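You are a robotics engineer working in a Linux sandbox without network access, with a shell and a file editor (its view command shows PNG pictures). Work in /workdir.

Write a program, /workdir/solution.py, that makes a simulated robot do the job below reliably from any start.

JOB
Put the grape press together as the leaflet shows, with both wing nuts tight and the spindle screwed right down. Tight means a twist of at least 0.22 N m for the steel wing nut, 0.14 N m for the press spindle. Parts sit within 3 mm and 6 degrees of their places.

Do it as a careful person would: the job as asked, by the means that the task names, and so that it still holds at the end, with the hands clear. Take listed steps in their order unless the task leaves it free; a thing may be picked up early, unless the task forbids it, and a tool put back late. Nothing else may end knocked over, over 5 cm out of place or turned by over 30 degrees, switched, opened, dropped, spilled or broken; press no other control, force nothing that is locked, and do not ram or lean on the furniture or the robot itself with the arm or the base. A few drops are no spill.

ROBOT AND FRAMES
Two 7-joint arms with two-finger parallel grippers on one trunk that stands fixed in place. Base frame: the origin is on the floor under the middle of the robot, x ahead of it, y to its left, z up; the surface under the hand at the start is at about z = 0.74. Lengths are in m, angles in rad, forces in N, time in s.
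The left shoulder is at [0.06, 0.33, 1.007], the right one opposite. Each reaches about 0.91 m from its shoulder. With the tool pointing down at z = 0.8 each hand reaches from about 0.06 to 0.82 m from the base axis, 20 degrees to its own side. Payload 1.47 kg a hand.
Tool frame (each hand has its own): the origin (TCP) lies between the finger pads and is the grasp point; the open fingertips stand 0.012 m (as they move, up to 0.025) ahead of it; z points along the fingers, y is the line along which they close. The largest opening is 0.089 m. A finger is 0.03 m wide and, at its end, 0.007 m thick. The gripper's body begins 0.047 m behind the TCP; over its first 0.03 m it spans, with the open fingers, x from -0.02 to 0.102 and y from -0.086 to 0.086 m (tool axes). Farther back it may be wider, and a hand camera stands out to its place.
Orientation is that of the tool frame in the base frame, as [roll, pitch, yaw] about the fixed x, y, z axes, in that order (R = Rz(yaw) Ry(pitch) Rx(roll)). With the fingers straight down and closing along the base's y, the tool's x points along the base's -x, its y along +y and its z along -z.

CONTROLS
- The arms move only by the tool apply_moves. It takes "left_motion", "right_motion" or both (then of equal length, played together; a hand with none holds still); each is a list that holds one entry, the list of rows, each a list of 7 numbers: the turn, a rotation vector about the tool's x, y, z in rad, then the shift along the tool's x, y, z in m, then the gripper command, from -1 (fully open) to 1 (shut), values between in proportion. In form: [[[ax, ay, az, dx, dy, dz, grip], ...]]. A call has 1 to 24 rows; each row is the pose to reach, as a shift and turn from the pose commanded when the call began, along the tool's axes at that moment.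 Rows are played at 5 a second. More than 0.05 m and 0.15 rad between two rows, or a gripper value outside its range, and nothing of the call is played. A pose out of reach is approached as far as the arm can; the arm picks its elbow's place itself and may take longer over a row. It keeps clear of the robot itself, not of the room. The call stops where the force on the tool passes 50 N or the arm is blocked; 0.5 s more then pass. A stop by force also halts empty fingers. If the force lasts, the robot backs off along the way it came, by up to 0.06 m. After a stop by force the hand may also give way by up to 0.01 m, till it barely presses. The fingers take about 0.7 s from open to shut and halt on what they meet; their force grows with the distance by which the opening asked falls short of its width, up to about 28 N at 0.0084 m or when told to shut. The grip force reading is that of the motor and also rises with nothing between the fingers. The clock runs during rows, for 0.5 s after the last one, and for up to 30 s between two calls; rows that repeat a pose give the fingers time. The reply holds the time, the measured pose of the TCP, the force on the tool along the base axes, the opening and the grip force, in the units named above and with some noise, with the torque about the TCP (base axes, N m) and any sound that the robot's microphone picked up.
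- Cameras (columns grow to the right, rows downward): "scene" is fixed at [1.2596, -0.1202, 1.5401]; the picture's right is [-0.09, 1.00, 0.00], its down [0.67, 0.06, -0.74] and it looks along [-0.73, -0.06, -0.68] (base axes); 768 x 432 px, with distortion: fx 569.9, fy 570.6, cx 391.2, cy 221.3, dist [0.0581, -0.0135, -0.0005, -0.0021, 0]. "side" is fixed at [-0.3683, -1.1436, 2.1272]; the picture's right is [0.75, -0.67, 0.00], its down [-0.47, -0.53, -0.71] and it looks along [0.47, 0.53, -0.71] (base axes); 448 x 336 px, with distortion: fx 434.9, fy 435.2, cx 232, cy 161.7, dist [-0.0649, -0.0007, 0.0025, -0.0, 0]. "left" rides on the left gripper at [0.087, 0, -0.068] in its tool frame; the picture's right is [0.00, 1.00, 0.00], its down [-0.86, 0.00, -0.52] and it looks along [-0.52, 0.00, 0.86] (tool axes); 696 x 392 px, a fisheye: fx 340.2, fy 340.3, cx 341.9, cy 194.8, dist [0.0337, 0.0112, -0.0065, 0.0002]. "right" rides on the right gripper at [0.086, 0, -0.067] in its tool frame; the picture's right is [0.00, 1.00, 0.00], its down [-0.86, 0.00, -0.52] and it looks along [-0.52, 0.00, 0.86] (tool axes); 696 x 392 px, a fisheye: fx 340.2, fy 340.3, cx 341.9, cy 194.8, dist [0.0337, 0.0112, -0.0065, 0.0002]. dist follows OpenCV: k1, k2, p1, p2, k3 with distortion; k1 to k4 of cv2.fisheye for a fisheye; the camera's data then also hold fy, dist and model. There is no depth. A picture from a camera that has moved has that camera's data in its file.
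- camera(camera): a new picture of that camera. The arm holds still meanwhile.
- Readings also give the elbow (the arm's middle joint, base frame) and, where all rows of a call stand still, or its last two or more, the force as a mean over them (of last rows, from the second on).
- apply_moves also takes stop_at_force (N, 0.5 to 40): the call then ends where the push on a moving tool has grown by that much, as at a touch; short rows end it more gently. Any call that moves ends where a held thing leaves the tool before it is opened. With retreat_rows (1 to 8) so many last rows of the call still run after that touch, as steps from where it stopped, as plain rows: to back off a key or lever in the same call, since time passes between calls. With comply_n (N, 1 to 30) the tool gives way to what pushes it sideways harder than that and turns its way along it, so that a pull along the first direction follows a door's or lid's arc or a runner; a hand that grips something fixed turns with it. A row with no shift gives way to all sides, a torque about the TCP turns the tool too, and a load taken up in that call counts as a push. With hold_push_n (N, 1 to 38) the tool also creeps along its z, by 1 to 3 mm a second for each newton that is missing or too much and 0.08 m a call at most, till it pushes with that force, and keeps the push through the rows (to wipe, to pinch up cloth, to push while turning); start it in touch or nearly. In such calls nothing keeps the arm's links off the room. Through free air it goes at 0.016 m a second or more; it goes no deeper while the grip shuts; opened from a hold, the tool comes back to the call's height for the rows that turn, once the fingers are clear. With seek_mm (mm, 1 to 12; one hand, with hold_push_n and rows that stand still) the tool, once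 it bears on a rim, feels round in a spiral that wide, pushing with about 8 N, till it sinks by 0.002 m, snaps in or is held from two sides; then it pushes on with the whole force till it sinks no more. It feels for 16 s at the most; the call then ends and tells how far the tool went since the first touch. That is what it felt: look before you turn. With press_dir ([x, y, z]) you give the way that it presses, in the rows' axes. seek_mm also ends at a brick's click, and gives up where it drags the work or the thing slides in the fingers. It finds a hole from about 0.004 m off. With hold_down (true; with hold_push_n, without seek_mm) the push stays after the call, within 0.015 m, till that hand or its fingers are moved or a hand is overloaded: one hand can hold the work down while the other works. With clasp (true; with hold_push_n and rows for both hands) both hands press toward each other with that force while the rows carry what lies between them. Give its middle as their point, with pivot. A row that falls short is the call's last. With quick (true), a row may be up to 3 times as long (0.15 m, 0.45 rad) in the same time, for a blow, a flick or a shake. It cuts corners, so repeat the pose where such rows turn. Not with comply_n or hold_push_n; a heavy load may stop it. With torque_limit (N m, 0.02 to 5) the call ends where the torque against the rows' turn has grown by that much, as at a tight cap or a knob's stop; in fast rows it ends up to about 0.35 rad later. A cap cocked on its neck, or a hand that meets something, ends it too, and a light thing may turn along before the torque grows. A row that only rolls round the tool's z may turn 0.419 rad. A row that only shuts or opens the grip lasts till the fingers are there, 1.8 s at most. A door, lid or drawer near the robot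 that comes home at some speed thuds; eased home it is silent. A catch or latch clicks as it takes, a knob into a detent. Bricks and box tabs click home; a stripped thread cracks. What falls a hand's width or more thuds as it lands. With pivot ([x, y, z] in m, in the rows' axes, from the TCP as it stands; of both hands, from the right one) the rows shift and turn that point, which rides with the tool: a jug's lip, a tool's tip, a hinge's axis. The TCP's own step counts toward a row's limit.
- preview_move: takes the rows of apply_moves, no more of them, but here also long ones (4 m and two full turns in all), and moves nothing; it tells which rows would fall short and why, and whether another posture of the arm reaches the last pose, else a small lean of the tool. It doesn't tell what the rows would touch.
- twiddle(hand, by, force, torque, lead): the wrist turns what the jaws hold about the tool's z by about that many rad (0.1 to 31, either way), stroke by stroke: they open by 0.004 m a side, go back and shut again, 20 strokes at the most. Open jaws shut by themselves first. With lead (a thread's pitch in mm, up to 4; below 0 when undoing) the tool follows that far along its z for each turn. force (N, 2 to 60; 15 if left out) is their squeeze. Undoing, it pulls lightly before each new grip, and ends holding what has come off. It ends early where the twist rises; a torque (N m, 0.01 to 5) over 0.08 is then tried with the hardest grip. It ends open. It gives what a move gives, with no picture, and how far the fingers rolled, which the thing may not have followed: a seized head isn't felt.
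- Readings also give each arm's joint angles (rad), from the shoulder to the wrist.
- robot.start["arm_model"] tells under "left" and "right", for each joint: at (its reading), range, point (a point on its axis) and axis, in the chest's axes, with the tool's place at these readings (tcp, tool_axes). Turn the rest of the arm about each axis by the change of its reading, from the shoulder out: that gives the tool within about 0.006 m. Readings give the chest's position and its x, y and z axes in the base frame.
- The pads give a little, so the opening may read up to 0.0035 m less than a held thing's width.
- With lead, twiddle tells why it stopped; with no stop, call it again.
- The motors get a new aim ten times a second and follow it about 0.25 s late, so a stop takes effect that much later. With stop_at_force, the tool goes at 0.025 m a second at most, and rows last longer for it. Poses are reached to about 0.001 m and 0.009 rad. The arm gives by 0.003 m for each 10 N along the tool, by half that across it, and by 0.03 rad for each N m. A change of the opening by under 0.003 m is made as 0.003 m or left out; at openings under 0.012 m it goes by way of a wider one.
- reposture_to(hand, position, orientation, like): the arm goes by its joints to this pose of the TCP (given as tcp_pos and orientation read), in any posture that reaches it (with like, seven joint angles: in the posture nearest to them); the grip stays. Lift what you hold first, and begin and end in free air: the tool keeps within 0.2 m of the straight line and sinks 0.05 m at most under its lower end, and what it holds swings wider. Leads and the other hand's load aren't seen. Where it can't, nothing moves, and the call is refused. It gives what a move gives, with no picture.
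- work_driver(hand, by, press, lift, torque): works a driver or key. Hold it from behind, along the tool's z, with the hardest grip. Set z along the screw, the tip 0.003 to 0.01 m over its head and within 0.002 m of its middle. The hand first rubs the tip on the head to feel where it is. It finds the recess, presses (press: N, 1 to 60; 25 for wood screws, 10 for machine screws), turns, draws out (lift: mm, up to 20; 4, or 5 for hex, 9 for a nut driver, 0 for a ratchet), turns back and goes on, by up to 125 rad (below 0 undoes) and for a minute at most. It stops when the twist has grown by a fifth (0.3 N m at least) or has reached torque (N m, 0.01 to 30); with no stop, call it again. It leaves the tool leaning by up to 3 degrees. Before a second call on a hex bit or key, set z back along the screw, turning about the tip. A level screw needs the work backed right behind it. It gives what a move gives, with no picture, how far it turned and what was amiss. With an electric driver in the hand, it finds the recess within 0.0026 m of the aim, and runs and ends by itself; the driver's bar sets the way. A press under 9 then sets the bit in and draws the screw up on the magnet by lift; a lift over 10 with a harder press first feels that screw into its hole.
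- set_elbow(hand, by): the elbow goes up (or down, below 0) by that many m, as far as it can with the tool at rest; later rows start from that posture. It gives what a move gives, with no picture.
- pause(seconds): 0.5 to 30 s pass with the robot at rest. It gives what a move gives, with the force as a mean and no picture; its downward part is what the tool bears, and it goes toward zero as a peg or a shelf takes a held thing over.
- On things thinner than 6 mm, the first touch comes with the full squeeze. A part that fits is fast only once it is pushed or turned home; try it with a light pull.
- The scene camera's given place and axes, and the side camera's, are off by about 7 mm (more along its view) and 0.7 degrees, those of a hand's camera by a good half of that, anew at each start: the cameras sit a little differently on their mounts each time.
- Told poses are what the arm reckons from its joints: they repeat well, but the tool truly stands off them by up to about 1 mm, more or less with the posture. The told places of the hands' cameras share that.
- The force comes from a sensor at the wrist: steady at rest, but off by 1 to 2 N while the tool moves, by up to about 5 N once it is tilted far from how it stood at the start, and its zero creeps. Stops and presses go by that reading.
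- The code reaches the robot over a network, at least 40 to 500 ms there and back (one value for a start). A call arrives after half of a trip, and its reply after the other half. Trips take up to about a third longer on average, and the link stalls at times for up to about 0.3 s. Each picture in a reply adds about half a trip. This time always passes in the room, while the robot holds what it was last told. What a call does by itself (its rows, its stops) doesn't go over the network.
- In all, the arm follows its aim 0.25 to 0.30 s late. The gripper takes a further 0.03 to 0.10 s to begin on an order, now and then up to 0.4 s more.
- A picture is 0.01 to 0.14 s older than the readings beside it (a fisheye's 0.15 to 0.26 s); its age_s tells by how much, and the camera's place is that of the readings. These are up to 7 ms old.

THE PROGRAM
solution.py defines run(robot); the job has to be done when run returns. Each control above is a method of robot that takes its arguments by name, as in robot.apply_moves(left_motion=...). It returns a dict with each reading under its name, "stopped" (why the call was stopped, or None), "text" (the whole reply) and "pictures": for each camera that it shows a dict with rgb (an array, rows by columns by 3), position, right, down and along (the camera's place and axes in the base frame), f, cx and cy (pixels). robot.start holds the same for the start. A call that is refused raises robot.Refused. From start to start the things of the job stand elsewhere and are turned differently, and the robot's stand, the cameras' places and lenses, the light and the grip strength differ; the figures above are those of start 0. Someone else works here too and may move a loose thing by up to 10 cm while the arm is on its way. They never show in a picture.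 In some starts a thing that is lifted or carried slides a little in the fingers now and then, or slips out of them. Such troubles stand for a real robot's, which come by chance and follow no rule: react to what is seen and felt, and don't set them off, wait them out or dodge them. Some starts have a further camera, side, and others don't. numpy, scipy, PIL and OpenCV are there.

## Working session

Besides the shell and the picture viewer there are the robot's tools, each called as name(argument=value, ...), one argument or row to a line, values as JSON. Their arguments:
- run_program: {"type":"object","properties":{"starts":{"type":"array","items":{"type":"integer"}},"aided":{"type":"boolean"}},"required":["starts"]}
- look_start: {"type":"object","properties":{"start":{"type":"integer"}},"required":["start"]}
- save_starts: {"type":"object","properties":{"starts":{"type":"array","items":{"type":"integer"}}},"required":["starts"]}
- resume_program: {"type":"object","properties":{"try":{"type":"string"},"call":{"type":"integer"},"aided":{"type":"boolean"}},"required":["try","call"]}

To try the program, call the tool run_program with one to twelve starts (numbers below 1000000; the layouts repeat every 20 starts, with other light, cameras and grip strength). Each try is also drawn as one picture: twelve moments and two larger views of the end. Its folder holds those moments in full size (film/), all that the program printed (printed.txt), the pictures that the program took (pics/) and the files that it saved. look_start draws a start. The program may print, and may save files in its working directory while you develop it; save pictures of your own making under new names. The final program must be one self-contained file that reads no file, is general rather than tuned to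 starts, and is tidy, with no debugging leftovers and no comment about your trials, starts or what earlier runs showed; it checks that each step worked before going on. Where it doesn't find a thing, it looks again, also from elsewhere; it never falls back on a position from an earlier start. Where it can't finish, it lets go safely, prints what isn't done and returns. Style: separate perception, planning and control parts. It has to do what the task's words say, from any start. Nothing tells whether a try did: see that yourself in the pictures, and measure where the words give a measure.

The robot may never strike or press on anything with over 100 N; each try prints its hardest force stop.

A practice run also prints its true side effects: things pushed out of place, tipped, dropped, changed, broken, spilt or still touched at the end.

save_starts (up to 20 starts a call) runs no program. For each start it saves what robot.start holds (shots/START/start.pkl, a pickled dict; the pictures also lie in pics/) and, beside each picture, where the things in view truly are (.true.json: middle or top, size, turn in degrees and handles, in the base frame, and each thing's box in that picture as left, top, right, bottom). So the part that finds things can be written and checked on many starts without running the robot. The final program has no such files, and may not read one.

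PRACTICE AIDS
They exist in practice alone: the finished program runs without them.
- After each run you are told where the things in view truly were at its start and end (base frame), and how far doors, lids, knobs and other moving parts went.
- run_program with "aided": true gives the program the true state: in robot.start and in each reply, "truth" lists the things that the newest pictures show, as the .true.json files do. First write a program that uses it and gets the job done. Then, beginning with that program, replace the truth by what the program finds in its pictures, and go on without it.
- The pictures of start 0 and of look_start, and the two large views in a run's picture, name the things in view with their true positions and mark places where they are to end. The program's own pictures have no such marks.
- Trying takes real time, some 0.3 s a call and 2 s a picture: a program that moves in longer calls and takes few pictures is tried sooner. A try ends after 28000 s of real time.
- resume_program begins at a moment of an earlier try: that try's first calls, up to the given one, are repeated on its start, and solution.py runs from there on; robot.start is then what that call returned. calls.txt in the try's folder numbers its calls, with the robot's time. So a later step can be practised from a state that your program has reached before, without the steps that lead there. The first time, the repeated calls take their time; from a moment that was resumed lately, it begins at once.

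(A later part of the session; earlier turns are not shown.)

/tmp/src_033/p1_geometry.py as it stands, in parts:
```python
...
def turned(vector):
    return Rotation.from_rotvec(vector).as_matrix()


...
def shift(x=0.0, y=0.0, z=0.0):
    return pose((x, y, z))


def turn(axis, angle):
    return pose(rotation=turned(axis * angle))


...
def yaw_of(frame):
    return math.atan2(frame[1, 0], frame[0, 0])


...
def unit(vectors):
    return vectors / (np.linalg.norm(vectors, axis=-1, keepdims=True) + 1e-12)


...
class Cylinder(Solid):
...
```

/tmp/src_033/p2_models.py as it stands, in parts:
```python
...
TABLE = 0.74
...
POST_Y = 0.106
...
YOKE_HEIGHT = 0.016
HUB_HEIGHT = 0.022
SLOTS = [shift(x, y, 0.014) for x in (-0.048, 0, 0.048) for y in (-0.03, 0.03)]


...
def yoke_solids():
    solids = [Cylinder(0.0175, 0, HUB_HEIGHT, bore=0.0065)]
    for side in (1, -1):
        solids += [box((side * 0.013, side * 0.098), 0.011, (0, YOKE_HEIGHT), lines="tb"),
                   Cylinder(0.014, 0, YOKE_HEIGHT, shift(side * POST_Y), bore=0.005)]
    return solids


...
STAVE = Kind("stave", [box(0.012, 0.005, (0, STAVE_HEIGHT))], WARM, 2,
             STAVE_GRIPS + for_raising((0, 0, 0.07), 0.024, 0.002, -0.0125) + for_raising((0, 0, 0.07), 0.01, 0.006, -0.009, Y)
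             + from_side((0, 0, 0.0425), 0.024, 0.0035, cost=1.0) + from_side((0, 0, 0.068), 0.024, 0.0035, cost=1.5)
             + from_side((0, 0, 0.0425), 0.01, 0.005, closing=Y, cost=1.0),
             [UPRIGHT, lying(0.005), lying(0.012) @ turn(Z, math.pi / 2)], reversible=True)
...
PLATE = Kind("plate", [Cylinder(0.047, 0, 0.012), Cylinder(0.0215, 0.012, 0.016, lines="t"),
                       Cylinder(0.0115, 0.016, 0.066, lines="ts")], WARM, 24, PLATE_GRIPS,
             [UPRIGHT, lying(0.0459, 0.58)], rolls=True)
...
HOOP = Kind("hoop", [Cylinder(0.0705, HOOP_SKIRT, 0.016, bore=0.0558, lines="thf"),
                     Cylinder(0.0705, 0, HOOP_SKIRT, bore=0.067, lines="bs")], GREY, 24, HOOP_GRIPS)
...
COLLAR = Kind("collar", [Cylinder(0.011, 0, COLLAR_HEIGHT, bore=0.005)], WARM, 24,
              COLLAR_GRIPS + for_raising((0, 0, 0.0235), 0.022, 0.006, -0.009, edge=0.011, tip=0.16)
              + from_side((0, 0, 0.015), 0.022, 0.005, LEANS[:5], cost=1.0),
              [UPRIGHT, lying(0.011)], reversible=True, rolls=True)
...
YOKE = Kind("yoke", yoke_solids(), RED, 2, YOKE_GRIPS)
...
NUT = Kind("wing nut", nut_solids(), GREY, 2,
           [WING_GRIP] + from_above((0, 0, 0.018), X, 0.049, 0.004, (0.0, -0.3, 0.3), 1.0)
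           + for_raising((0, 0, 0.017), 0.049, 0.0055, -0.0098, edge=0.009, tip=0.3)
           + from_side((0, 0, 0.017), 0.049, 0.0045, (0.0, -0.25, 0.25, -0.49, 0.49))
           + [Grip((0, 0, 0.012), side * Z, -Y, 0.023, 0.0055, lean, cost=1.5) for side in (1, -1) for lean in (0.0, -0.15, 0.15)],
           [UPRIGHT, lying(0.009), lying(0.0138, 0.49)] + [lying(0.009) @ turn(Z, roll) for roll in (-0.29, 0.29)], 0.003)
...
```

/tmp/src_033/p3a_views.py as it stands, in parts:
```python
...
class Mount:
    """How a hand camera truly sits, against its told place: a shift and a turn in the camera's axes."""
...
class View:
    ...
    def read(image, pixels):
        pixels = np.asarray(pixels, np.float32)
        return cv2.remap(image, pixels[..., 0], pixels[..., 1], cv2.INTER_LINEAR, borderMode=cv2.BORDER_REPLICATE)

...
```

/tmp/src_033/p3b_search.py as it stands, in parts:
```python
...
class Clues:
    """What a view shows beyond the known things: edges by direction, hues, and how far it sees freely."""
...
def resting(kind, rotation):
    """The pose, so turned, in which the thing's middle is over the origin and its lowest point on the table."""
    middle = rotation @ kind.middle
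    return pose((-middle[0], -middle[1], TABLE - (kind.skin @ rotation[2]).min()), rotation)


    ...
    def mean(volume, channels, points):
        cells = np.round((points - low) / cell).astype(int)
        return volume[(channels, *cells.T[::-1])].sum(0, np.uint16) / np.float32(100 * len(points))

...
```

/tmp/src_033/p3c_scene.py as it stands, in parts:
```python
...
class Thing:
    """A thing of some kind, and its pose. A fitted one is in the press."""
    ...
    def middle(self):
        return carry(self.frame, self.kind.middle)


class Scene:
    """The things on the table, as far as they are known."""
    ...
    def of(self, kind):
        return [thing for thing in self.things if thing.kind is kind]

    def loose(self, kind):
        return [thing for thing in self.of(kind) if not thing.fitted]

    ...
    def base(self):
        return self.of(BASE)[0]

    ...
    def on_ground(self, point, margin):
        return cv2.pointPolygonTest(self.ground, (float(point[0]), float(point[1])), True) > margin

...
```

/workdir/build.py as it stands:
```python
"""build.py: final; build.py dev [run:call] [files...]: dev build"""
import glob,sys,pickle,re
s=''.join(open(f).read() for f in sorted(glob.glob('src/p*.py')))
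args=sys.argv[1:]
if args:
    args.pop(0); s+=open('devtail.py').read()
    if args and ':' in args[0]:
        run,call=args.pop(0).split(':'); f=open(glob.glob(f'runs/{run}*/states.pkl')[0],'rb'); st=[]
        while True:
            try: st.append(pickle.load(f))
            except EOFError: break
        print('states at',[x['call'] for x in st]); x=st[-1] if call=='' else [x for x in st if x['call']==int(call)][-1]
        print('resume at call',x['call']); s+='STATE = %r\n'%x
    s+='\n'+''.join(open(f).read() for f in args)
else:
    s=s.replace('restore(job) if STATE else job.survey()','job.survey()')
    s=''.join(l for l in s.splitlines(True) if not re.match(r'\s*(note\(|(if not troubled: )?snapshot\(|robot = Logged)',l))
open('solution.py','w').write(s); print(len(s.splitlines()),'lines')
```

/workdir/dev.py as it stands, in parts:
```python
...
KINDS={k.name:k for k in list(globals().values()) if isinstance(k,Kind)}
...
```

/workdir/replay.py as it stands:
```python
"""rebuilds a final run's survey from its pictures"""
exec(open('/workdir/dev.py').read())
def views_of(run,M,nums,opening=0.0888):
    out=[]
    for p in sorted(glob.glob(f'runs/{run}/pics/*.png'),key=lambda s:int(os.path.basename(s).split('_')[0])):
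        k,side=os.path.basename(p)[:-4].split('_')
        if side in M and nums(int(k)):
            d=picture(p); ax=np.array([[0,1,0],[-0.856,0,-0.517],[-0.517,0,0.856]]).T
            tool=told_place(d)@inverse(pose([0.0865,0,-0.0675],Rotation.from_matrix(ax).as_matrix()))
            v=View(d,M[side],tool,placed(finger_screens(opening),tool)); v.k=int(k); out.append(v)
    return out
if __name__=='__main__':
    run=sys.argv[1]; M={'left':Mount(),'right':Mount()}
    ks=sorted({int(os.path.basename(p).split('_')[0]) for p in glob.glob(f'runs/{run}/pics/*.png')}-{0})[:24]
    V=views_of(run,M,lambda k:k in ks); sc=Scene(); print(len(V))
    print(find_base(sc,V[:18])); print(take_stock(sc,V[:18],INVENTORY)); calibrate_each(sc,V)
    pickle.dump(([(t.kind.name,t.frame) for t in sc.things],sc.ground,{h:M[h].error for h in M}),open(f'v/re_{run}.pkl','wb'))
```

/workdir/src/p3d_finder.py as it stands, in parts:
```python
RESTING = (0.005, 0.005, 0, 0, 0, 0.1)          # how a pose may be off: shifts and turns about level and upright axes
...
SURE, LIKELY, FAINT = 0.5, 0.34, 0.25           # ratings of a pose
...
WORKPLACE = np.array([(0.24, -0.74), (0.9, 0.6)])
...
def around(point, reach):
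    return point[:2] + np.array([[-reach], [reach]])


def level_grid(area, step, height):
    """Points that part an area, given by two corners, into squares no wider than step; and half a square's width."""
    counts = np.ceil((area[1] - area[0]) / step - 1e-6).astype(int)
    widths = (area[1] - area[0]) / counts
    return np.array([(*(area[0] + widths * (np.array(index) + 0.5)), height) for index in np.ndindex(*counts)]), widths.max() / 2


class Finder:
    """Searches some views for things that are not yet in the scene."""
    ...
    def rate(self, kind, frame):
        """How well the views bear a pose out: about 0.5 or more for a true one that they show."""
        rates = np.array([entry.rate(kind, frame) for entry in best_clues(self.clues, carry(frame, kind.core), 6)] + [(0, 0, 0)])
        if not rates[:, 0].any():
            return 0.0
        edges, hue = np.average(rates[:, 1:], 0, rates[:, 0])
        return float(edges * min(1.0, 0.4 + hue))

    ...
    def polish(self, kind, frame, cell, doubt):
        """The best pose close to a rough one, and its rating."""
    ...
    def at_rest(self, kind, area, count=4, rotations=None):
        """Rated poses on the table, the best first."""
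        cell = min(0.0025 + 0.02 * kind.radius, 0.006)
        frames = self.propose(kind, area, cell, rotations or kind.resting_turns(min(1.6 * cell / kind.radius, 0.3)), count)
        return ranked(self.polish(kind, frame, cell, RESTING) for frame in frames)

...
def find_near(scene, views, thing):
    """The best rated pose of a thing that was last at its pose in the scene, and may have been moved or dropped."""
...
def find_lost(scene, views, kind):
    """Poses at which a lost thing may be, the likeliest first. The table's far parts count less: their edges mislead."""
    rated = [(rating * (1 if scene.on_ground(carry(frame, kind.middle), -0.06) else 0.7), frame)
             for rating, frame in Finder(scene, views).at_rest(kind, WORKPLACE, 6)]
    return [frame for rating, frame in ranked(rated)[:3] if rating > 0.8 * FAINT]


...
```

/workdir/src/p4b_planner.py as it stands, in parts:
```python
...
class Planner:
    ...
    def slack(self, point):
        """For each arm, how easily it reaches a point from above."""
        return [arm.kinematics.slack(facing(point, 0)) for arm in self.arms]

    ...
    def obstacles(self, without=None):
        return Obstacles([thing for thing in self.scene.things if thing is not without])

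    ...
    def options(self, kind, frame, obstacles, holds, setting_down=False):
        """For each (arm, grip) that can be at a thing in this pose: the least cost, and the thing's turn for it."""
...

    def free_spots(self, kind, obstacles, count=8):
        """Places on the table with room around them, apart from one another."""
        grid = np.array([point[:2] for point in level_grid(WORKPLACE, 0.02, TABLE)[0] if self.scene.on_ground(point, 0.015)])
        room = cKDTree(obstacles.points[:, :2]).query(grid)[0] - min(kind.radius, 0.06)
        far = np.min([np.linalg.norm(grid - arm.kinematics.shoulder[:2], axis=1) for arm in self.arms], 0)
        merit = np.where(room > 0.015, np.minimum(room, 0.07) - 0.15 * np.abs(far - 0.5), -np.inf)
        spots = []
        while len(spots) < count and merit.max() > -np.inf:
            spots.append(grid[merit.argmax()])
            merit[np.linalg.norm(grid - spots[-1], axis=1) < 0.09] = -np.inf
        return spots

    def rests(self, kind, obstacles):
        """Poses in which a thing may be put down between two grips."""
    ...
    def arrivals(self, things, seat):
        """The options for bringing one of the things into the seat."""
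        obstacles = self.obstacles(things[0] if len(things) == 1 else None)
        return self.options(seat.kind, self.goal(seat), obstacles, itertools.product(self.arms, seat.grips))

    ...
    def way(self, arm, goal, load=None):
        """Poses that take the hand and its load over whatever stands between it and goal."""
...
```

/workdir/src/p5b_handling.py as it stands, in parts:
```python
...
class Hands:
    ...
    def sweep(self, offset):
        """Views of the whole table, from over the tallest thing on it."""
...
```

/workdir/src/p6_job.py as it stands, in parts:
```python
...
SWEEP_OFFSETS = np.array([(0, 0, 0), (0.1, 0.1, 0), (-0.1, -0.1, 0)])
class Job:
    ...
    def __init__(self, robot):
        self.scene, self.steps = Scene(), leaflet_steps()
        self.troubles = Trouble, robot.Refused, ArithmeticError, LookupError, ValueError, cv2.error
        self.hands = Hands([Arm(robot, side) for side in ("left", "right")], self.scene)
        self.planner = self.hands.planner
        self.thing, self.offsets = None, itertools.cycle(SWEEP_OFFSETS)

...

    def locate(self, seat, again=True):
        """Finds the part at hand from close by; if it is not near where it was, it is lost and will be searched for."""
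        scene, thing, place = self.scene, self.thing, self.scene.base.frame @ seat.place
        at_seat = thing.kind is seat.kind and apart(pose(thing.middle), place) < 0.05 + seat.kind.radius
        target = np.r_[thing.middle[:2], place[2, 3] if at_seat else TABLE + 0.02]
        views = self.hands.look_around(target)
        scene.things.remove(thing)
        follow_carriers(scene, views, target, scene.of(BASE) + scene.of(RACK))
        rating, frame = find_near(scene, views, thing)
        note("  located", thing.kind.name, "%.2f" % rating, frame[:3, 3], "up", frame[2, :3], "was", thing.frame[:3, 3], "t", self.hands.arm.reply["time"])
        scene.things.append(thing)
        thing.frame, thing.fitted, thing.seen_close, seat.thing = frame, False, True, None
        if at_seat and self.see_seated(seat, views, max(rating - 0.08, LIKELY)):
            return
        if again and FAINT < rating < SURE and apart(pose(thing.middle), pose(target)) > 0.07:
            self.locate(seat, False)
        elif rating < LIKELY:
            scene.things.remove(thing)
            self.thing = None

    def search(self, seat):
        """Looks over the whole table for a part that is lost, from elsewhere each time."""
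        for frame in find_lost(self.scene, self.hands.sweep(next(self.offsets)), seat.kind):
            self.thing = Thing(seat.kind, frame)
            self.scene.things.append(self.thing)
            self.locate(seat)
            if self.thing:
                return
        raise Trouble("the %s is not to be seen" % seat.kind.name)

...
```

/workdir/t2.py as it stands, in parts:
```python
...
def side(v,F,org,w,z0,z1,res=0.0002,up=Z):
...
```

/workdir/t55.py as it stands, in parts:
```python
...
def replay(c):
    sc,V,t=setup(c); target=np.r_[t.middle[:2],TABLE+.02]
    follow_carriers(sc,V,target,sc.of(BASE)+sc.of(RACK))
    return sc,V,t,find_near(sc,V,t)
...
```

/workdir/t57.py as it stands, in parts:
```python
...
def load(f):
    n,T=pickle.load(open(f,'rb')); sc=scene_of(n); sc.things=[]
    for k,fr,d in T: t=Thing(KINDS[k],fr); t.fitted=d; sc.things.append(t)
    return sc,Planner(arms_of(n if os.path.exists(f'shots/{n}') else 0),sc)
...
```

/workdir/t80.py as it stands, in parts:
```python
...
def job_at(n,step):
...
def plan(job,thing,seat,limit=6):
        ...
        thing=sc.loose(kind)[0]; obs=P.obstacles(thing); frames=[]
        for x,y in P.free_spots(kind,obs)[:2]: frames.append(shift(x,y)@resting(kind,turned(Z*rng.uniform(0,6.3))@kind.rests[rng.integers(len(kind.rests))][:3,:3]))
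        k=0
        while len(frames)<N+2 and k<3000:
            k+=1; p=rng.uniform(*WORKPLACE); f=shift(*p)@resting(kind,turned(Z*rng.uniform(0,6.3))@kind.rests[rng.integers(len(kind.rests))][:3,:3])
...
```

```bash
cd /workdir && cp -r src src_v3 && python3 - <<'E'
p='src/p4b_planner.py'; s=open(p).read()
old='''        """Places on the table with room around them, apart from one another."""
        grid = np.array([point[:2] for point in level_grid(WORKPLACE, 0.02, TABLE)[0] if self.scene.on_ground(point, 0.015)])
        room = cKDTree(obstacles.points[:, :2]).query(grid)[0] - min(kind.radius, 0.06)
'''
new='''        """Places on the table with room around them, apart from one another. The long yoke needs that room only one way."""
        grid = np.array([point[:2] for point in level_grid(WORKPLACE, 0.02, TABLE)[0] if self.scene.on_ground(point, 0.015)])
        length, breadth = (POST_Y, HUB_RADIUS) if kind is YOKE else (0.0, min(kind.radius, 0.06))
        spines = np.linspace(-length, length, 11 if length else 1)[:, None, None] * [(1, 0), (0, 1), unit(np.ones(2)), unit(np.array([1, -1]))]
        room = cKDTree(obstacles.points[:, :2]).query(grid[:, None, None] + spines)[0].min(1).max(1) - breadth
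'''
assert old in s; s=s.replace(old,new); open(p,'w').write(s)
p='src/p2_models.py'; s=open(p).read()
s=s.replace("HUB_HEIGHT = 0.022\n","HUB_HEIGHT = 0.022\nHUB_RADIUS = 0.0175\n").replace("Cylinder(0.0175, 0, HUB_HEIGHT, bore=0.0065)","Cylinder(HUB_RADIUS, 0, HUB_HEIGHT, bore=0.0065)")
open(p,'w').write(s)
E
cat > t81.py <<'E'
__name__='x'
exec(open('/workdir/replay.py').read())
run='039_start243'; things,ground,err=pickle.load(open(f'v/re_{run}.pkl','rb'))
M={'left':Mount(),'right':Mount()}
for h in M: M[h].error=err[h]
sc=Scene([Thing(KINDS[k],f) for k,f in things if KINDS[k] not in (NUT,STAVE,HOOP,PLATE,YOKE,COLLAR)]); sc.ground=ground
for ks in ((513,515,517),(563,565,567),(615,617,619),(685,687,689),(1247,1249,1251)):
    V=views_of(run,M,lambda k:k in ks); t=Thing(NUT,shift(0.57,-0.455,TABLE)); 
    r,f=find_near(sc,V,t); print(ks,'%.3f'%r,f[:3,3],f[2,:3],'%.2f'%yaw_of(f),[np.round(Clues(v).rate(NUT,f),2) for v in V])
    print('   others',['%.2f'%x for x,_ in Finder(sc,V).at_rest(NUT,around(f[:3,3],0.125))])
V=views_of(run,M,lambda k:k in (344,1254),0.058)
for v in V: print(v.k,Finder(sc,[v]).polish(NUT,f,0.002,RESTING)[0])
for ks in ((623,625,627),(630,632,634),(638,640,642)):
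    V=views_of(run,M,lambda k:k in ks); c=np.mean([v.eye for v in V],0); t=Thing(NUT,shift(c[0],c[1],TABLE)); r,f=find_near(sc,V,t); print('false?',ks,'%.3f'%r,f[:3,3])
E
export OMP_NUM_THREADS=1 OPENBLAS_NUM_THREADS=1; (timeout 300 python3 t81.py > /tmp/t1.txt 2>&1 & (timeout 200 python3 t80.py 5 0 6; timeout 200 python3 t80.py 5 1 6) > /tmp/t0.txt 2>&1; wait); cat /tmp/t0.txt /tmp/t1.txt
```

```text
   ok  yoke layout 6 [0.57 0.11] up 1.0 lP(0.57,0.31) lF
   ok  yoke layout 12 [0.4 0. ] up 1.0 lP(0.55,0.39) lF
   ok  yoke layout 12 [0.63 0.04] up 1.0 rP(0.37,0.01) rF
   BAD yoke layout 16 [0.55 0.25] up 1.0 lP(0.55,0.25) lP(0.55,0.25) lP(0.55,0.25) rP(0.47,-0.49)
   BAD yoke layout 16 [0.65 0.29] up 1.0 lP(0.55,0.25) lP(0.55,0.25) lP(0.55,0.25) rP(0.47,-0.49)
   BAD yoke layout 16 [0.69 0.28] up 1.0 lP(0.55,0.25) lP(0.55,0.25) lP(0.55,0.25) rP(0.55,-0.55)
   BAD yoke layout 16 [0.65 0.3 ] up 1.0 lP(0.55,0.25) lP(0.55,0.25) lP(0.55,0.25) rP(0.55,-0.55)
   BAD yoke layout 16 [0.71 0.17] up 1.0 lP(0.55,0.25) lP(0.55,0.25) lP(0.55,0.25) rP(0.55,-0.55)
   ok  yoke layout 16 [0.61 0.27] up 1.0 lP(0.55,0.25) lP(0.55,0.25) rP(0.55,-0.55) rF
   ok  yoke layout 16 [ 0.62 -0.51] up 1.0 rP(0.47,-0.49) rF
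   ok  yoke layout 18 [ 0.78 -0.26] up 1.0 rP(0.45,-0.01) lF
yoke bad 5 plucked 11 of 74 55 s
   ok  yoke layout 13 [0.57 0.13] up 1.0 lP(0.55,0.41) lF
   ok  yoke layout 15 [0.78 0.3 ] up 1.0 lP(0.51,-0.05) rF
   ok  yoke layout 19 [0.62 0.12] up 1.0 lP(0.55,0.37) lF
   ok  yoke layout 19 [0.78 0.35] up 1.0 lP(0.55,0.37) lF
yoke bad 0 plucked 4 of 75 20 s
(513, 515, 517) 0.293 [ 0.5779 -0.4631  0.7538] [-0.      0.8823 -0.4706] -2.78 [array([16.33,  0.3 ,  1.  ]), array([16.56,  0.28,  1.  ]), array([16.43,  0.3 ,  1.  ])]
   others ['0.19', '0.19', '0.18', '0.13']
(563, 565, 567) 0.291 [ 0.5784 -0.4628  0.7545] [ 0.0026  0.8776 -0.4794] -2.77 [array([16.52,  0.31,  1.  ]), array([16.73,  0.27,  1.  ]), array([16.49,  0.3 ,  1.  ])]
   others ['0.29', '0.20', '0.19', '0.18']
(615, 617, 619) 0.306 [ 0.5786 -0.4629  0.752 ] [ 0.1401 -0.9501 -0.2789] 0.44 [array([16.43,  0.27,  1.  ]), array([16.75,  0.22,  1.  ]), array([16.53,  0.43,  1.  ])]
   others ['0.22', '0.20', '0.20', '0.18']
(685, 687, 689) 0.313 [ 0.578  -0.4629  0.7546] [ 0.0018  0.8748 -0.4845] -2.77 [array([16.81,  0.33,  1.  ]), array([16.69,  0.29,  1.  ]), array([16.5 ,  0.32,  1.  ])]
   others ['0.19', '0.17', '0.17', '0.14']
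(1247, 1249, 1251) 0.326 [ 0.5779 -0.4626  0.7521] [ 0.0068  0.945  -0.3271] -2.79 [array([16.57,  0.29,  1.  ]), array([16.51,  0.23,  1.  ]), array([16.63,  0.45,  1.  ])]
   others ['0.23', '0.20', '0.17', '0.14']
344 0.4123952095808383
1254 0.33704402515723275
false? (623, 625, 627) 0.352 [0.8834 0.4369 0.7442]
false? (630, 632, 634) 0.279 [0.9008 0.4078 0.7463]
false? (638, 640, 642) 0.228 [0.8884 0.4003 0.7465]
```

```bash
cd /workdir && cat > t82.py <<'E'
__name__='x'
exec(open('/workdir/t80.py').read())
for n in (16,2,15):
    job=job_at(n,5); sc=job.scene; P=job.planner; seat=job.steps[5][0]; y=sc.of(YOKE)[0]; obs=P.obstacles(y)
    print(n,'home',y.middle,yaw_of(y.frame),'clear',obs.room(y.frame,YOKE.bounds[None],0.05),'ground',cv2.pointPolygonTest(sc.ground,tuple(map(float,y.middle[:2])),True),'takers',[a.side for a,_ in P.arrivals([y],seat)])
    print([(t.kind.name,t.middle[:2].round(2).tolist()) for t in sc.things if not t.fitted])
    print(np.array(P.free_spots(YOKE,obs,20)).round(2).tolist())
    for f in P.rests(YOKE,obs): print('  ',f[:2,3].round(2),'%.2f'%yaw_of(f),{(a.side[0],YOKE.grips.index(g)):round(c,1) for (a,g),(c,_) in P.options(YOKE,f,obs,itertools.product(P.arms,YOKE.grips)).items()})
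E
python3 t82.py
```

```text
16 home [ 0.4059 -0.1637  0.751 ] 1.4627728380139693 clear 0.02947413652307281 ground 0.016451550469826295 takers ['right', 'right']
[('base', [0.56, -0.15]), ('rack', [0.54, 0.07]), ('rack', [0.54, -0.38]), ('yoke', [0.41, -0.16]), ('stand', [0.65, -0.58]), ('leaflet', [0.85, -0.12]), ('spindle', [0.71, -0.62]), ('wing nut', [0.68, -0.33]), ('wing nut', [0.73, -0.53])]
[[0.55, 0.25], [0.65, 0.29], [0.69, 0.19], [0.75, 0.27], [0.47, -0.49], [0.69, 0.09], [0.55, -0.55], [0.81, 0.19], [0.81, -0.43], [0.63, -0.47], [0.45, 0.01], [0.41, -0.15], [0.41, -0.29], [0.71, -0.01], [0.71, -0.11]]
   [0.55 0.25] 0.00 {('l', 0): np.float64(0.0), ('l', 1): np.float64(0.0)}
   [0.55 0.25] 0.79 {('l', 0): np.float64(0.1), ('l', 1): np.float64(0.1)}
   [0.55 0.25] 2.36 {('l', 0): np.float64(0.0), ('l', 1): np.float64(0.0)}
   [0.65 0.29] 0.00 {('l', 0): np.float64(0.0), ('l', 1): np.float64(0.0)}
   [0.65 0.29] 0.79 {('l', 0): np.float64(0.1), ('l', 1): np.float64(0.1)}
   [0.65 0.29] 1.57 {('l', 0): np.float64(0.2), ('l', 1): np.float64(0.2)}
   [0.65 0.29] 2.36 {('l', 0): np.float64(0.0), ('l', 1): np.float64(0.0)}
   [0.69 0.19] 0.00 {('l', 0): np.float64(0.0), ('l', 1): np.float64(0.0)}
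   [0.69 0.19] 1.57 {('l', 0): np.float64(0.1), ('l', 1): np.float64(0.1)}
   [0.75 0.27] 0.00 {('l', 0): np.float64(0.0), ('l', 1): np.float64(0.0)}
   [0.75 0.27] 0.79 {('l', 0): np.float64(0.1), ('l', 1): np.float64(0.1)}
   [0.75 0.27] 1.57 {('l', 0): np.float64(0.2), ('l', 1): np.float64(0.2)}
   [0.75 0.27] 2.36 {('l', 0): np.float64(0.0), ('l', 1): np.float64(0.0)}
   [ 0.47 -0.49] 2.36 {('r', 0): np.float64(0.0), ('r', 1): np.float64(0.0)}
   [0.69 0.09] 1.57 {('l', 0): np.float64(0.1), ('l', 1): np.float64(0.1)}
   [ 0.55 -0.55] 0.79 {('r', 0): np.float64(0.1), ('r', 1): np.float64(0.1)}
   [0.81 0.19] 0.00 {}
   [0.81 0.19] 0.79 {}
2 home [ 0.4559 -0.2366  0.751 ] 1.6289303035412004 clear 0.03522265495357564 ground 0.016451558370179222 takers ['right', 'right']
[('base', [0.61, -0.2]), ('rack', [0.5, -0.47]), ('rack', [0.52, 0.02]), ('yoke', [0.46, -0.24]), ('stand', [0.65, -0.55]), ('leaflet', [0.89, -0.33]), ('spindle', [0.61, -0.55]), ('wing nut', [0.63, -0.43]), ('wing nut', [0.7, -0.36])]
[[0.55, 0.23], [0.63, 0.17], [0.69, 0.09], [0.77, 0.03], [0.51, -0.29], [0.51, 0.13], [0.47, -0.17], [0.83, -0.05], [0.75, -0.51]]
   [0.55 0.23] 0.00 {('l', 0): np.float64(0.0), ('l', 1): np.float64(0.0)}
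   [0.55 0.23] 0.79 {('l', 0): np.float64(0.1), ('l', 1): np.float64(0.1)}
   [0.55 0.23] 1.57 {('l', 0): np.float64(0.2), ('l', 1): np.float64(0.2)}
   [0.55 0.23] 2.36 {('l', 0): np.float64(0.0), ('l', 1): np.float64(0.0)}
   [0.63 0.17] 0.00 {('l', 0): np.float64(0.0), ('l', 1): np.float64(0.0)}
   [0.63 0.17] 1.57 {('l', 0): np.float64(0.1), ('l', 1): np.float64(0.1)}
   [0.63 0.17] 2.36 {('l', 0): np.float64(0.0), ('l', 1): np.float64(0.0)}
   [0.69 0.09] 0.79 {('l', 0): np.float64(0.1), ('l', 1): np.float64(0.1)}
   [0.69 0.09] 1.57 {('l', 0): np.float64(0.1), ('l', 1): np.float64(0.1)}
   [0.69 0.09] 2.36 {('l', 0): np.float64(0.0), ('l', 1): np.float64(0.0)}
   [0.77 0.03] 0.00 {}
   [0.77 0.03] 0.79 {}
   [0.77 0.03] 1.57 {}
   [0.77 0.03] 2.36 {}
   [ 0.51 -0.29] 2.36 {('r', 0): np.float64(1.2), ('r', 1): np.float64(0.9)}
   [0.51 0.13] 0.00 {('l', 0): np.float64(1.9), ('l', 1): np.float64(0.7), ('r', 0): np.float64(1.9), ('r', 1): np.float64(0.7)}
   [ 0.47 -0.17] 0.79 {('l', 0): np.float64(1.8), ('l', 1): np.float64(1.2), ('r', 0): np.float64(1.6), ('r', 1): np.float64(1.0)}
   [ 0.83 -0.05] 0.00 {}
15 home [ 0.5087 -0.1006  0.751 ] 1.568635298464277 clear 0.019525618131167433 ground 0.016574438836479546 takers ['right', 'right']
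[('base', [0.66, -0.1]), ('rack', [0.56, 0.18]), ('rack', [0.55, -0.32]), ('yoke', [0.51, -0.1]), ('stand', [0.61, -0.47]), ('leaflet', [0.92, 0.02]), ('spindle', [0.58, -0.51]), ('wing nut', [0.79, -0.31]), ('wing nut', [0.76, -0.5])]
[[0.65, 0.33], [0.71, 0.25], [0.75, 0.35], [0.51, -0.05], [0.85, 0.33], [0.53, 0.05], [0.69, -0.39], [0.63, 0.07], [0.73, -0.25], [0.69, -0.49], [0.81, -0.41], [0.65, 0.17], [0.75, 0.15], [0.87, -0.29], [0.73, 0.03]]
   [0.65 0.33] 0.00 {('l', 0): np.float64(0.0), ('l', 1): np.float64(0.0)}
   [0.65 0.33] 1.57 {('l', 0): np.float64(0.2), ('l', 1): np.float64(0.2)}
   [0.65 0.33] 2.36 {('l', 0): np.float64(0.0), ('l', 1): np.float64(0.0)}
   [0.71 0.25] 1.57 {('l', 0): np.float64(0.2), ('l', 1): np.float64(0.2)}
   [0.75 0.35] 0.00 {('l', 0): np.float64(0.0), ('l', 1): np.float64(0.0)}
   [0.75 0.35] 0.79 {('l', 0): np.float64(0.0), ('l', 1): np.float64(0.0)}
   [0.75 0.35] 1.57 {('l', 0): np.float64(0.2), ('l', 1): np.float64(0.2)}
   [0.75 0.35] 2.36 {('l', 0): np.float64(0.1), ('l', 1): np.float64(0.1)}
   [ 0.51 -0.05] 0.79 {('l', 0): np.float64(0.2), ('l', 1): np.float64(0.2), ('r', 0): np.float64(0.0), ('r', 1): np.float64(0.0)}
   [ 0.51 -0.05] 1.57 {('l', 0): np.float64(0.1), ('l', 1): np.float64(0.1), ('r', 0): np.float64(0.1), ('r', 1): np.float64(0.1)}
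   [0.85 0.33] 0.00 {}
   [0.85 0.33] 0.79 {}
   [0.53 0.05] 0.00 {('l', 0): np.float64(0.0), ('l', 1): np.float64(0.0), ('r', 0): np.float64(0.0), ('r', 1): np.float64(0.0)}
   [ 0.69 -0.39] 1.57 {('r', 0): np.float64(0.2), ('r', 1): np.float64(0.2)}
   [0.63 0.07] 0.00 {('l', 0): np.float64(1.6), ('l', 1): np.float64(1.6), ('r', 0): np.float64(1.6), ('r', 1): np.float64(1.7)}
   [0.63 0.07] 0.79 {}
```

```bash
cd /workdir && python3 - <<'E'
p='src/p4b_planner.py'; s=open(p).read()
s=s.replace("def free_spots(self, kind, obstacles, count=8):","def free_spots(self, kind, obstacles):")
s=s.replace("        length, breadth = (POST_Y, HUB_RADIUS) if kind is YOKE else (0.0, min(kind.radius, 0.06))\n","        length, breadth, count = (POST_Y, HUB_RADIUS, 24) if kind is YOKE else (0.0, min(kind.radius, 0.06), 8)\n")
open(p,'w').write(s)
p='src/p6_job.py'; s=open(p).read()
s=s.replace("self.thing, self.offsets = None, itertools.cycle(SWEEP_OFFSETS)","self.thing, self.searches = None, itertools.cycle(zip(SWEEP_OFFSETS, (LIKELY, FAINT, 0.85 * FAINT)))")
s=s.replace('''    def locate(self, seat, again=True):
        """Finds the part at hand from close by; if it is not near where it was, it is lost and will be searched for."""
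''','''    def locate(self, seat, enough=LIKELY, again=True):
        """Finds the part at hand from close by; if it is not near where it was, it is lost and will be searched for.

        enough is the rating that passes on the known part of the table.
        """
''')
s=s.replace('''            self.locate(seat, False)
        elif rating < LIKELY:
''','''            self.locate(seat, enough, False)
        elif rating < (enough if scene.on_ground(thing.middle, -0.03) else LIKELY):
''')
s=s.replace('''        """Looks over the whole table for a part that is lost, from elsewhere each time."""
        for frame in find_lost(self.scene, self.hands.sweep(next(self.offsets)), seat.kind):
''','''        """Looks over the whole table for a part that is lost; each time from elsewhere, and content with a fainter sight of it."""
        offset, enough = next(self.searches)
        for frame in find_lost(self.scene, self.hands.sweep(offset), seat.kind):
''')
s=s.replace('''            self.scene.things.append(self.thing)
            self.locate(seat)
''','''            self.scene.things.append(self.thing)
            self.locate(seat, enough)
''')
open(p,'w').write(s)
E
diff -r src_v3 src; export OMP_NUM_THREADS=1 OPENBLAS_NUM_THREADS=1; (timeout 520 python3 t80.py 5,4,6,7 0 3 > /tmp/t0.txt 2>&1 & timeout 520 python3 t80.py 5,4,6,7 1 3 > /tmp/t1.txt 2>&1; wait); cat /tmp/t0.txt /tmp/t1.txt
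```

```text
diff -r src_v3/p2_models.py src/p2_models.py
24a25
> HUB_RADIUS = 0.0175
168c169
<     solids = [Cylinder(0.0175, 0, HUB_HEIGHT, bore=0.0065)]
---
>     solids = [Cylinder(HUB_RADIUS, 0, HUB_HEIGHT, bore=0.0065)]
diff -r src_v3/p4b_planner.py src/p4b_planner.py
173,174c173,174
<     def free_spots(self, kind, obstacles, count=8):
<         """Places on the table with room around them, apart from one another."""
---
>     def free_spots(self, kind, obstacles):
>         """Places on the table with room around them, apart from one another. The long yoke needs that room only one way."""
176c176,178
<         room = cKDTree(obstacles.points[:, :2]).query(grid)[0] - min(kind.radius, 0.06)
---
>         length, breadth, count = (POST_Y, HUB_RADIUS, 24) if kind is YOKE else (0.0, min(kind.radius, 0.06), 8)
>         spines = np.linspace(-length, length, 11 if length else 1)[:, None, None] * [(1, 0), (0, 1), unit(np.ones(2)), unit(np.array([1, -1]))]
>         room = cKDTree(obstacles.points[:, :2]).query(grid[:, None, None] + spines)[0].min(1).max(1) - breadth
diff -r src_v3/p6_job.py src/p6_job.py
19c19
<         self.thing, self.offsets = None, itertools.cycle(SWEEP_OFFSETS)
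---
>         self.thing, self.searches = None, itertools.cycle(zip(SWEEP_OFFSETS, (LIKELY, FAINT, 0.85 * FAINT)))
162,163c162,166
<     def locate(self, seat, again=True):
<         """Finds the part at hand from close by; if it is not near where it was, it is lost and will be searched for."""
---
>     def locate(self, seat, enough=LIKELY, again=True):
>         """Finds the part at hand from close by; if it is not near where it was, it is lost and will be searched for.
> 
>         enough is the rating that passes on the known part of the table.
>         """
177,178c180,181
<             self.locate(seat, False)
<         elif rating < LIKELY:
---
>             self.locate(seat, enough, False)
>         elif rating < (enough if scene.on_ground(thing.middle, -0.03) else LIKELY):
183,184c186,188
<         """Looks over the whole table for a part that is lost, from elsewhere each time."""
<         for frame in find_lost(self.scene, self.hands.sweep(next(self.offsets)), seat.kind):
---
>         """Looks over the whole table for a part that is lost; each time from elsewhere, and content with a fainter sight of it."""
>         offset, enough = next(self.searches)
>         for frame in find_lost(self.scene, self.hands.sweep(offset), seat.kind):
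187c191
<             self.locate(seat)
---
>             self.locate(seat, enough)
   ok  yoke layout 6 [0.57 0.11] up 1.0 lP(0.57,0.31) lF
   ok  yoke layout 12 [0.4 0. ] up 1.0 lP(0.55,0.39) lF
   ok  yoke layout 18 [ 0.78 -0.26] up 1.0 rP(0.45,-0.01) lF
yoke bad 0 plucked 3 of 44 24 s
collar bad 0 plucked 0 of 50 483 s
   ok  yoke layout 19 [0.62 0.12] up 1.0 lP(0.55,0.37) lF
   ok  yoke layout 19 [0.78 0.35] up 1.0 lP(0.55,0.37) lF
yoke bad 0 plucked 2 of 45 17 s
   ok  collar layout 7 [ 0.72 -0.07] up 0.0 rP(0.69,-0.19) rR(0.69,-0.19) rF
   ok  collar layout 17 [ 0.73 -0.24] up 0.0 rP(0.55,0.23) lR(0.47,0.29) rR(0.55,0.13) rF
```

```bash
cd /workdir && cat > t83.py <<'E'
"""hand-over: the thing lies where only the arm that cannot fit it reaches"""
import sys; A=sys.argv[1:]; __name__='x'
exec(open('/workdir/t80.py').read())
for step in [int(x) for x in A[0].split(',')]:
  for n in range(int(A[1]),20,2):
    job=job_at(n,step); sc=job.scene; P=job.planner; kind=job.steps[step][0].kind; thing=sc.loose(kind)[0]; obs=P.obstacles(thing)
    spots=P.free_spots(kind,obs); sl=np.array([P.slack(np.r_[s,TABLE+0.03]) for s in spots]); both=(sl.min(1)>0.01).sum()
    seat=min(job.steps[step],key=lambda s:P.slack((sc.base.frame@s.place)[:3,3])[0]); takers={a.side for a,_ in P.arrivals([thing],seat)}
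    out=''
    if len(takers)==1 and both<=1:
        x,y=spots[int(np.argmin(sl[:,0 if 'left' in takers else 1]+9*(sl.max(1)<0.03)))]; t0=time.time()
        thing.frame=shift(x,y)@resting(kind,turned(Z*1.0)@kind.rests[-1 if kind is not NUT else 1][:3,:3]); ok,log=plan(job,thing,seat,5); out=('ok' if ok else 'BAD',round(x,2),round(y,2),log,int(time.time()-t0))
    print(kind.name,n,takers,'spots',len(spots),'both',both,out,flush=True)
E
export OMP_NUM_THREADS=1 OPENBLAS_NUM_THREADS=1; (timeout 420 python3 t83.py 7,6,3,0,4,2 0 > /tmp/t0.txt 2>&1 & timeout 420 python3 t83.py 7,6,3,0,4,2 1 > /tmp/t1.txt 2>&1; wait); cat /tmp/t0.txt /tmp/t1.txt | grep -v "both [2-9]"; cat /tmp/t0.txt /tmp/t1.txt | wc -l
```

```text
spindle 2 {'left', 'right'} spots 7 both 1 
spindle 18 {'left', 'right'} spots 8 both 1 
wing nut 2 {'right'} spots 8 both 1 ('ok', np.float64(0.63), np.float64(0.17), ['lR(0.63,0.17)', 'rR(0.47,-0.31)', 'rF'], 5)
wing nut 12 {'left', 'right'} spots 8 both 1 
hoop 0 {'left', 'right'} spots 6 both 1 
hoop 2 {'right'} spots 5 both 1 ('ok', np.float64(0.71), np.float64(0.09), ['rF'], 0)
hoop 4 {'right'} spots 7 both 1 ('ok', np.float64(0.67), np.float64(0.25), ['lR(0.47,0.17)', 'rF'], 1)
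hoop 12 {'left', 'right'} spots 4 both 0 
hoop 16 {'left', 'right'} spots 7 both 0 
hoop 18 {'left', 'right'} spots 8 both 0 
plate 0 {'left', 'right'} spots 4 both 0 
plate 2 {'left', 'right'} spots 2 both 0 
plate 4 {'left', 'right'} spots 5 both 1 
plate 6 {'left', 'right'} spots 5 both 1 
plate 8 {'left', 'right'} spots 5 both 0 
plate 10 {'left', 'right'} spots 6 both 0 
plate 12 {'left', 'right'} spots 2 both 0 
plate 14 {'left', 'right'} spots 4 both 1 
plate 16 {'left', 'right'} spots 4 both 0 
plate 18 {'left', 'right'} spots 5 both 0 
collar 2 {'left', 'right'} spots 8 both 1 
collar 12 {'left', 'right'} spots 8 both 0 
collar 16 {'left', 'right'} spots 8 both 0 
collar 18 {'left', 'right'} spots 8 both 1 
stave 0 {'left', 'right'} spots 7 both 1 
stave 2 {'left', 'right'} spots 4 both 0 
stave 10 {'left', 'right'} spots 8 both 1 
stave 12 {'left', 'right'} spots 8 both 1 
stave 16 {'left', 'right'} spots 8 both 0 
stave 18 {'left', 'right'} spots 8 both 0 
spindle 9 {'left', 'right'} spots 8 both 1 
spindle 11 {'left', 'right'} spots 8 both 1 
spindle 13 {'left', 'right'} spots 8 both 1 
spindle 15 {'left', 'right'} spots 8 both 1 
spindle 17 {'left', 'right'} spots 8 both 1 
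spindle 19 {'left', 'right'} spots 8 both 0 
wing nut 9 {'left', 'right'} spots 8 both 1 
wing nut 11 {'right'} spots 8 both 1 ('ok', np.float64(0.65), np.float64(0.19), ['lR(0.65,0.19)', 'rR(0.45,-0.29)', 'rF'], 5)
wing nut 13 {'right'} spots 8 both 1 ('ok', np.float64(0.71), np.float64(0.31), ['lR(0.71,0.31)', 'lR(0.41,0.05)', 'rF'], 4)
hoop 1 {'left', 'right'} spots 5 both 0 
hoop 3 {'left', 'right'} spots 4 both 1 
hoop 5 {'left', 'right'} spots 5 both 0 
hoop 7 {'left', 'right'} spots 6 both 0 
hoop 11 {'right'} spots 5 both 0 ('ok', np.float64(0.69), np.float64(0.15), ['lR(0.69,0.05)', 'rF'], 0)
hoop 13 {'left', 'right'} spots 8 both 1 
hoop 15 {'left', 'right'} spots 8 both 0 
hoop 17 {'left', 'right'} spots 7 both 1 
hoop 19 {'left', 'right'} spots 7 both 0 
plate 1 {'left', 'right'} spots 3 both 0 
plate 5 {'left', 'right'} spots 1 both 0 
plate 7 {'left', 'right'} spots 5 both 0 
plate 9 {'left', 'right'} spots 5 both 0 
plate 11 {'left', 'right'} spots 3 both 0 
plate 13 {'left', 'right'} spots 6 both 0 
plate 15 {'left', 'right'} spots 7 both 0 
plate 17 {'left', 'right'} spots 5 both 0 
plate 19 {'left', 'right'} spots 6 both 0 
collar 1 {'left', 'right'} spots 8 both 1 
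collar 7 {'left', 'right'} spots 8 both 0 
collar 9 {'left', 'right'} spots 8 both 1 
collar 11 {'left', 'right'} spots 8 both 1 
collar 13 {'left', 'right'} spots 8 both 1 
collar 15 {'left', 'right'} spots 8 both 1 
collar 17 {'left', 'right'} spots 8 both 1 
collar 19 {'left', 'right'} spots 8 both 0 
stave 1 {'left', 'right'} spots 6 both 1 
stave 5 {'left', 'right'} spots 6 both 1 
stave 7 {'left', 'right'} spots 6 both 0 
stave 11 {'left', 'right'} spots 6 both 0 
stave 13 {'left', 'right'} spots 7 both 0 
stave 15 {'left', 'right'} spots 8 both 1 
stave 17 {'left', 'right'} spots 6 both 0 
stave 19 {'left', 'right'} spots 8 both 0 
120
```

```bash
cd /workdir && export OMP_NUM_THREADS=1 OPENBLAS_NUM_THREADS=1; sed -i 's/for x,y in P.free_spots(kind,obs)\[:2\]/for x,y in P.free_spots(kind,obs)[:0]/; s/while len(frames)<N+2/while len(frames)<N/' t80.py; (timeout 330 python3 t80.py 7,6 0 2 > /tmp/t0.txt 2>&1 & timeout 330 python3 t80.py 7,6 1 2 > /tmp/t1.txt 2>&1; wait); cat /tmp/t0.txt /tmp/t1.txt
```

```text
spindle bad 0 plucked 0 of 20 75 s
   ok  wing nut layout 0 [ 0.52 -0.01] up -0.5 rP(0.55,0.23) lR(0.57,0.13) rF
   ok  wing nut layout 4 [ 0.56 -0.07] up 0.0 rP(0.47,-0.07) rR(0.45,-0.27) lR(0.47,0.05) rF
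   ok  wing nut layout 14 [ 0.7  -0.09] up 1.0 lP(0.47,-0.31) rF
wing nut bad 0 plucked 3 of 20 99 s
spindle bad 0 plucked 0 of 20 63 s
   ok  wing nut layout 9 [0.72 0.24] up 0.0 lP(0.55,0.23) lR(0.55,0.23) lF
   ok  wing nut layout 11 [ 0.55 -0.31] up 1.0 rP(0.47,-0.11) rF
   ok  wing nut layout 15 [0.76 0.18] up 0.0 lP(0.67,0.33) lR(0.71,0.17) lR(0.67,0.33) lF
wing nut bad 0 plucked 3 of 20 85 s
```

```bash
cd /workdir && cat > t84.py <<'E'
import sys; A=sys.argv[1:]; __name__='x'
exec(open('/workdir/t80.py').read()); exec(open('/workdir/replay.py').read().split("exec(open('/workdir/dev.py').read())")[1])
def setup(run,n,step):
    things,ground,err=pickle.load(open(f'v/re_{run}.pkl','rb')); M={'left':Mount(),'right':Mount()}
    for h in M: M[h].error=err[h]
    job=job_at(n,0); sc=job.scene; sc.things=[Thing(KINDS[k],f) for k,f in things]; sc.ground=ground
    for st in job.steps[:step]:
        for seat in st:
            t=sc.loose(seat.kind)[0]; t.frame=sc.base.frame@seat.place; t.fitted=True; seat.thing=t; seat.done=True
    job.hands.arm.reply={'time':0}
    return job,M
if A[0]=='242':
    run='039_start242'; job,M=setup(run,2,5); sc=job.scene; y=sc.of(YOKE)[0]; y.frame=shift(0.02,0,0.1)@y.frame
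    r,y.frame=find_near(sc,views_of(run,M,lambda k:k in (298,300,302)),y); print(r,y.frame)
    print(plan(job,y,job.steps[5][0]))
    for p,yaw in (((0.55,0.233),1.57),((0.55,0.233),0.0)):
        y.frame=shift(*p,TABLE)@turn(Z,yaw); print(plan(job,y,job.steps[5][0]))
else:
    run='039_start243'; job,M=setup(run,3,6); sc=job.scene; seat=job.steps[6][1]
    for t in sc.of(NUT): sc.things.remove(t)
    sweeps=iter([(473,510),(523,560),(572,611)]); looks=iter([(513,517),(563,567),(615,619)])
    def sweep(o):
        global cur; cur=next(looks); a,b=next(sweeps); return views_of(run,M,lambda k:a<=k<=b)
    job.hands.sweep=sweep
    job.hands.look_around=lambda t,arm=None:(print('look at',t),views_of(run,M,lambda k:cur[0]<=k<=cur[1]))[1]
    for i in range(3):
        try: job.search(seat); print('found',job.thing.frame,job.thing.seen_close); break
        except Trouble as e: print(e)
    print(plan(job,job.thing,seat))
E
export OMP_NUM_THREADS=1 OPENBLAS_NUM_THREADS=1; (timeout 400 python3 t84.py 242 > /tmp/t0.txt 2>&1 & timeout 400 python3 t84.py 243 > /tmp/t1.txt 2>&1; wait); cat /tmp/t0.txt /tmp/t1.txt
```

```text
0.6991927784986807 [[-0.0799 -0.9956  0.0492  0.5175]
 [ 0.9615 -0.09   -0.2595 -0.2383]
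 [ 0.2628  0.0266  0.9645  0.7713]
 [ 0.      0.      0.      1.    ]]
(True, ['rP(0.51,-0.29)', 'rF'])
(True, ['lR(0.47,-0.17)', 'rF'])
(True, ['lR(0.47,-0.17)', 'rF'])
look at [ 0.574  -0.4525  0.76  ]
  located wing nut 0.30 [ 0.5777 -0.4629  0.7521] up [ 0.0401 -0.9458 -0.3221] was [ 0.5781 -0.4631  0.7538] t 0
the wing nut is not to be seen
look at [ 0.5738 -0.4524  0.76  ]
  located wing nut 0.29 [ 0.5783 -0.4628  0.7544] up [ 0.006   0.8784 -0.4779] was [ 0.5779 -0.463   0.7538] t 0
found [[-0.9312 -0.1693 -0.3228  0.5783]
 [-0.3644  0.447   0.817  -0.4628]
 [ 0.006   0.8784 -0.4779  0.7544]
 [ 0.      0.      0.      1.    ]] True
(True, ['rR(0.59,-0.51)', 'rR(0.57,-0.41)', 'rF'])
```

```bash
cd /workdir && python3 build.py dev && (timeout 300 python3 dry.py 2 | tail -n 4) ; python3 build.py && cp solution.py final_v4.py && diff final_v3.py solution.py; awk 'length>150' solution.py | head; grep -nE "note\(|snapshot|Logged|pickle|open\(" solution.py
```

```text
2419 lines
The wing nut is tightened to 0.34 N m.
The spindle is tightened to 0.22 N m.
The press is put together.
sim 810.2999999999989 cpu 41.94489789009094
2331 lines
267a268
> HUB_RADIUS = 0.0175
411c412
<     solids = [Cylinder(0.0175, 0, HUB_HEIGHT, bore=0.0065)]
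---
>     solids = [Cylinder(HUB_RADIUS, 0, HUB_HEIGHT, bore=0.0065)]
1527,1528c1528,1529
<     def free_spots(self, kind, obstacles, count=8):
<         """Places on the table with room around them, apart from one another."""
---
>     def free_spots(self, kind, obstacles):
>         """Places on the table with room around them, apart from one another. The long yoke needs that room only one way."""
1530c1531,1533
<         room = cKDTree(obstacles.points[:, :2]).query(grid)[0] - min(kind.radius, 0.06)
---
>         length, breadth, count = (POST_Y, HUB_RADIUS, 24) if kind is YOKE else (0.0, min(kind.radius, 0.06), 8)
>         spines = np.linspace(-length, length, 11 if length else 1)[:, None, None] * [(1, 0), (0, 1), unit(np.ones(2)), unit(np.array([1, -1]))]
>         room = cKDTree(obstacles.points[:, :2]).query(grid[:, None, None] + spines)[0].min(1).max(1) - breadth
2136c2139
<         self.thing, self.offsets = None, itertools.cycle(SWEEP_OFFSETS)
---
>         self.thing, self.searches = None, itertools.cycle(zip(SWEEP_OFFSETS, (LIKELY, FAINT, 0.85 * FAINT)))
2275,2276c2278,2282
<     def locate(self, seat, again=True):
<         """Finds the part at hand from close by; if it is not near where it was, it is lost and will be searched for."""
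---
>     def locate(self, seat, enough=LIKELY, again=True):
>         """Finds the part at hand from close by; if it is not near where it was, it is lost and will be searched for.
> 
>         enough is the rating that passes on the known part of the table.
>         """
2289,2290c2295,2296
<             self.locate(seat, False)
<         elif rating < LIKELY:
---
>             self.locate(seat, enough, False)
>         elif rating < (enough if scene.on_ground(thing.middle, -0.03) else LIKELY):
2295,2296c2301,2303
<         """Looks over the whole table for a part that is lost, from elsewhere each time."""
<         for frame in find_lost(self.scene, self.hands.sweep(next(self.offsets)), seat.kind):
---
>         """Looks over the whole table for a part that is lost; each time from elsewhere, and content with a fainter sight of it."""
>         offset, enough = next(self.searches)
>         for frame in find_lost(self.scene, self.hands.sweep(offset), seat.kind):
2299c2306
<             self.locate(seat)
---
>             self.locate(seat, enough)
1769:        self.note(start)
1772:    def note(self, reply):
1794:            self.note(self.robot.apply_moves(**{self.side + "_motion": [rows]}, **options))
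1808:        self.note(self.robot.reposture_to(hand=self.side, position=[float(value) for value in goal[:3, 3]], like=joints.tolist(),
```

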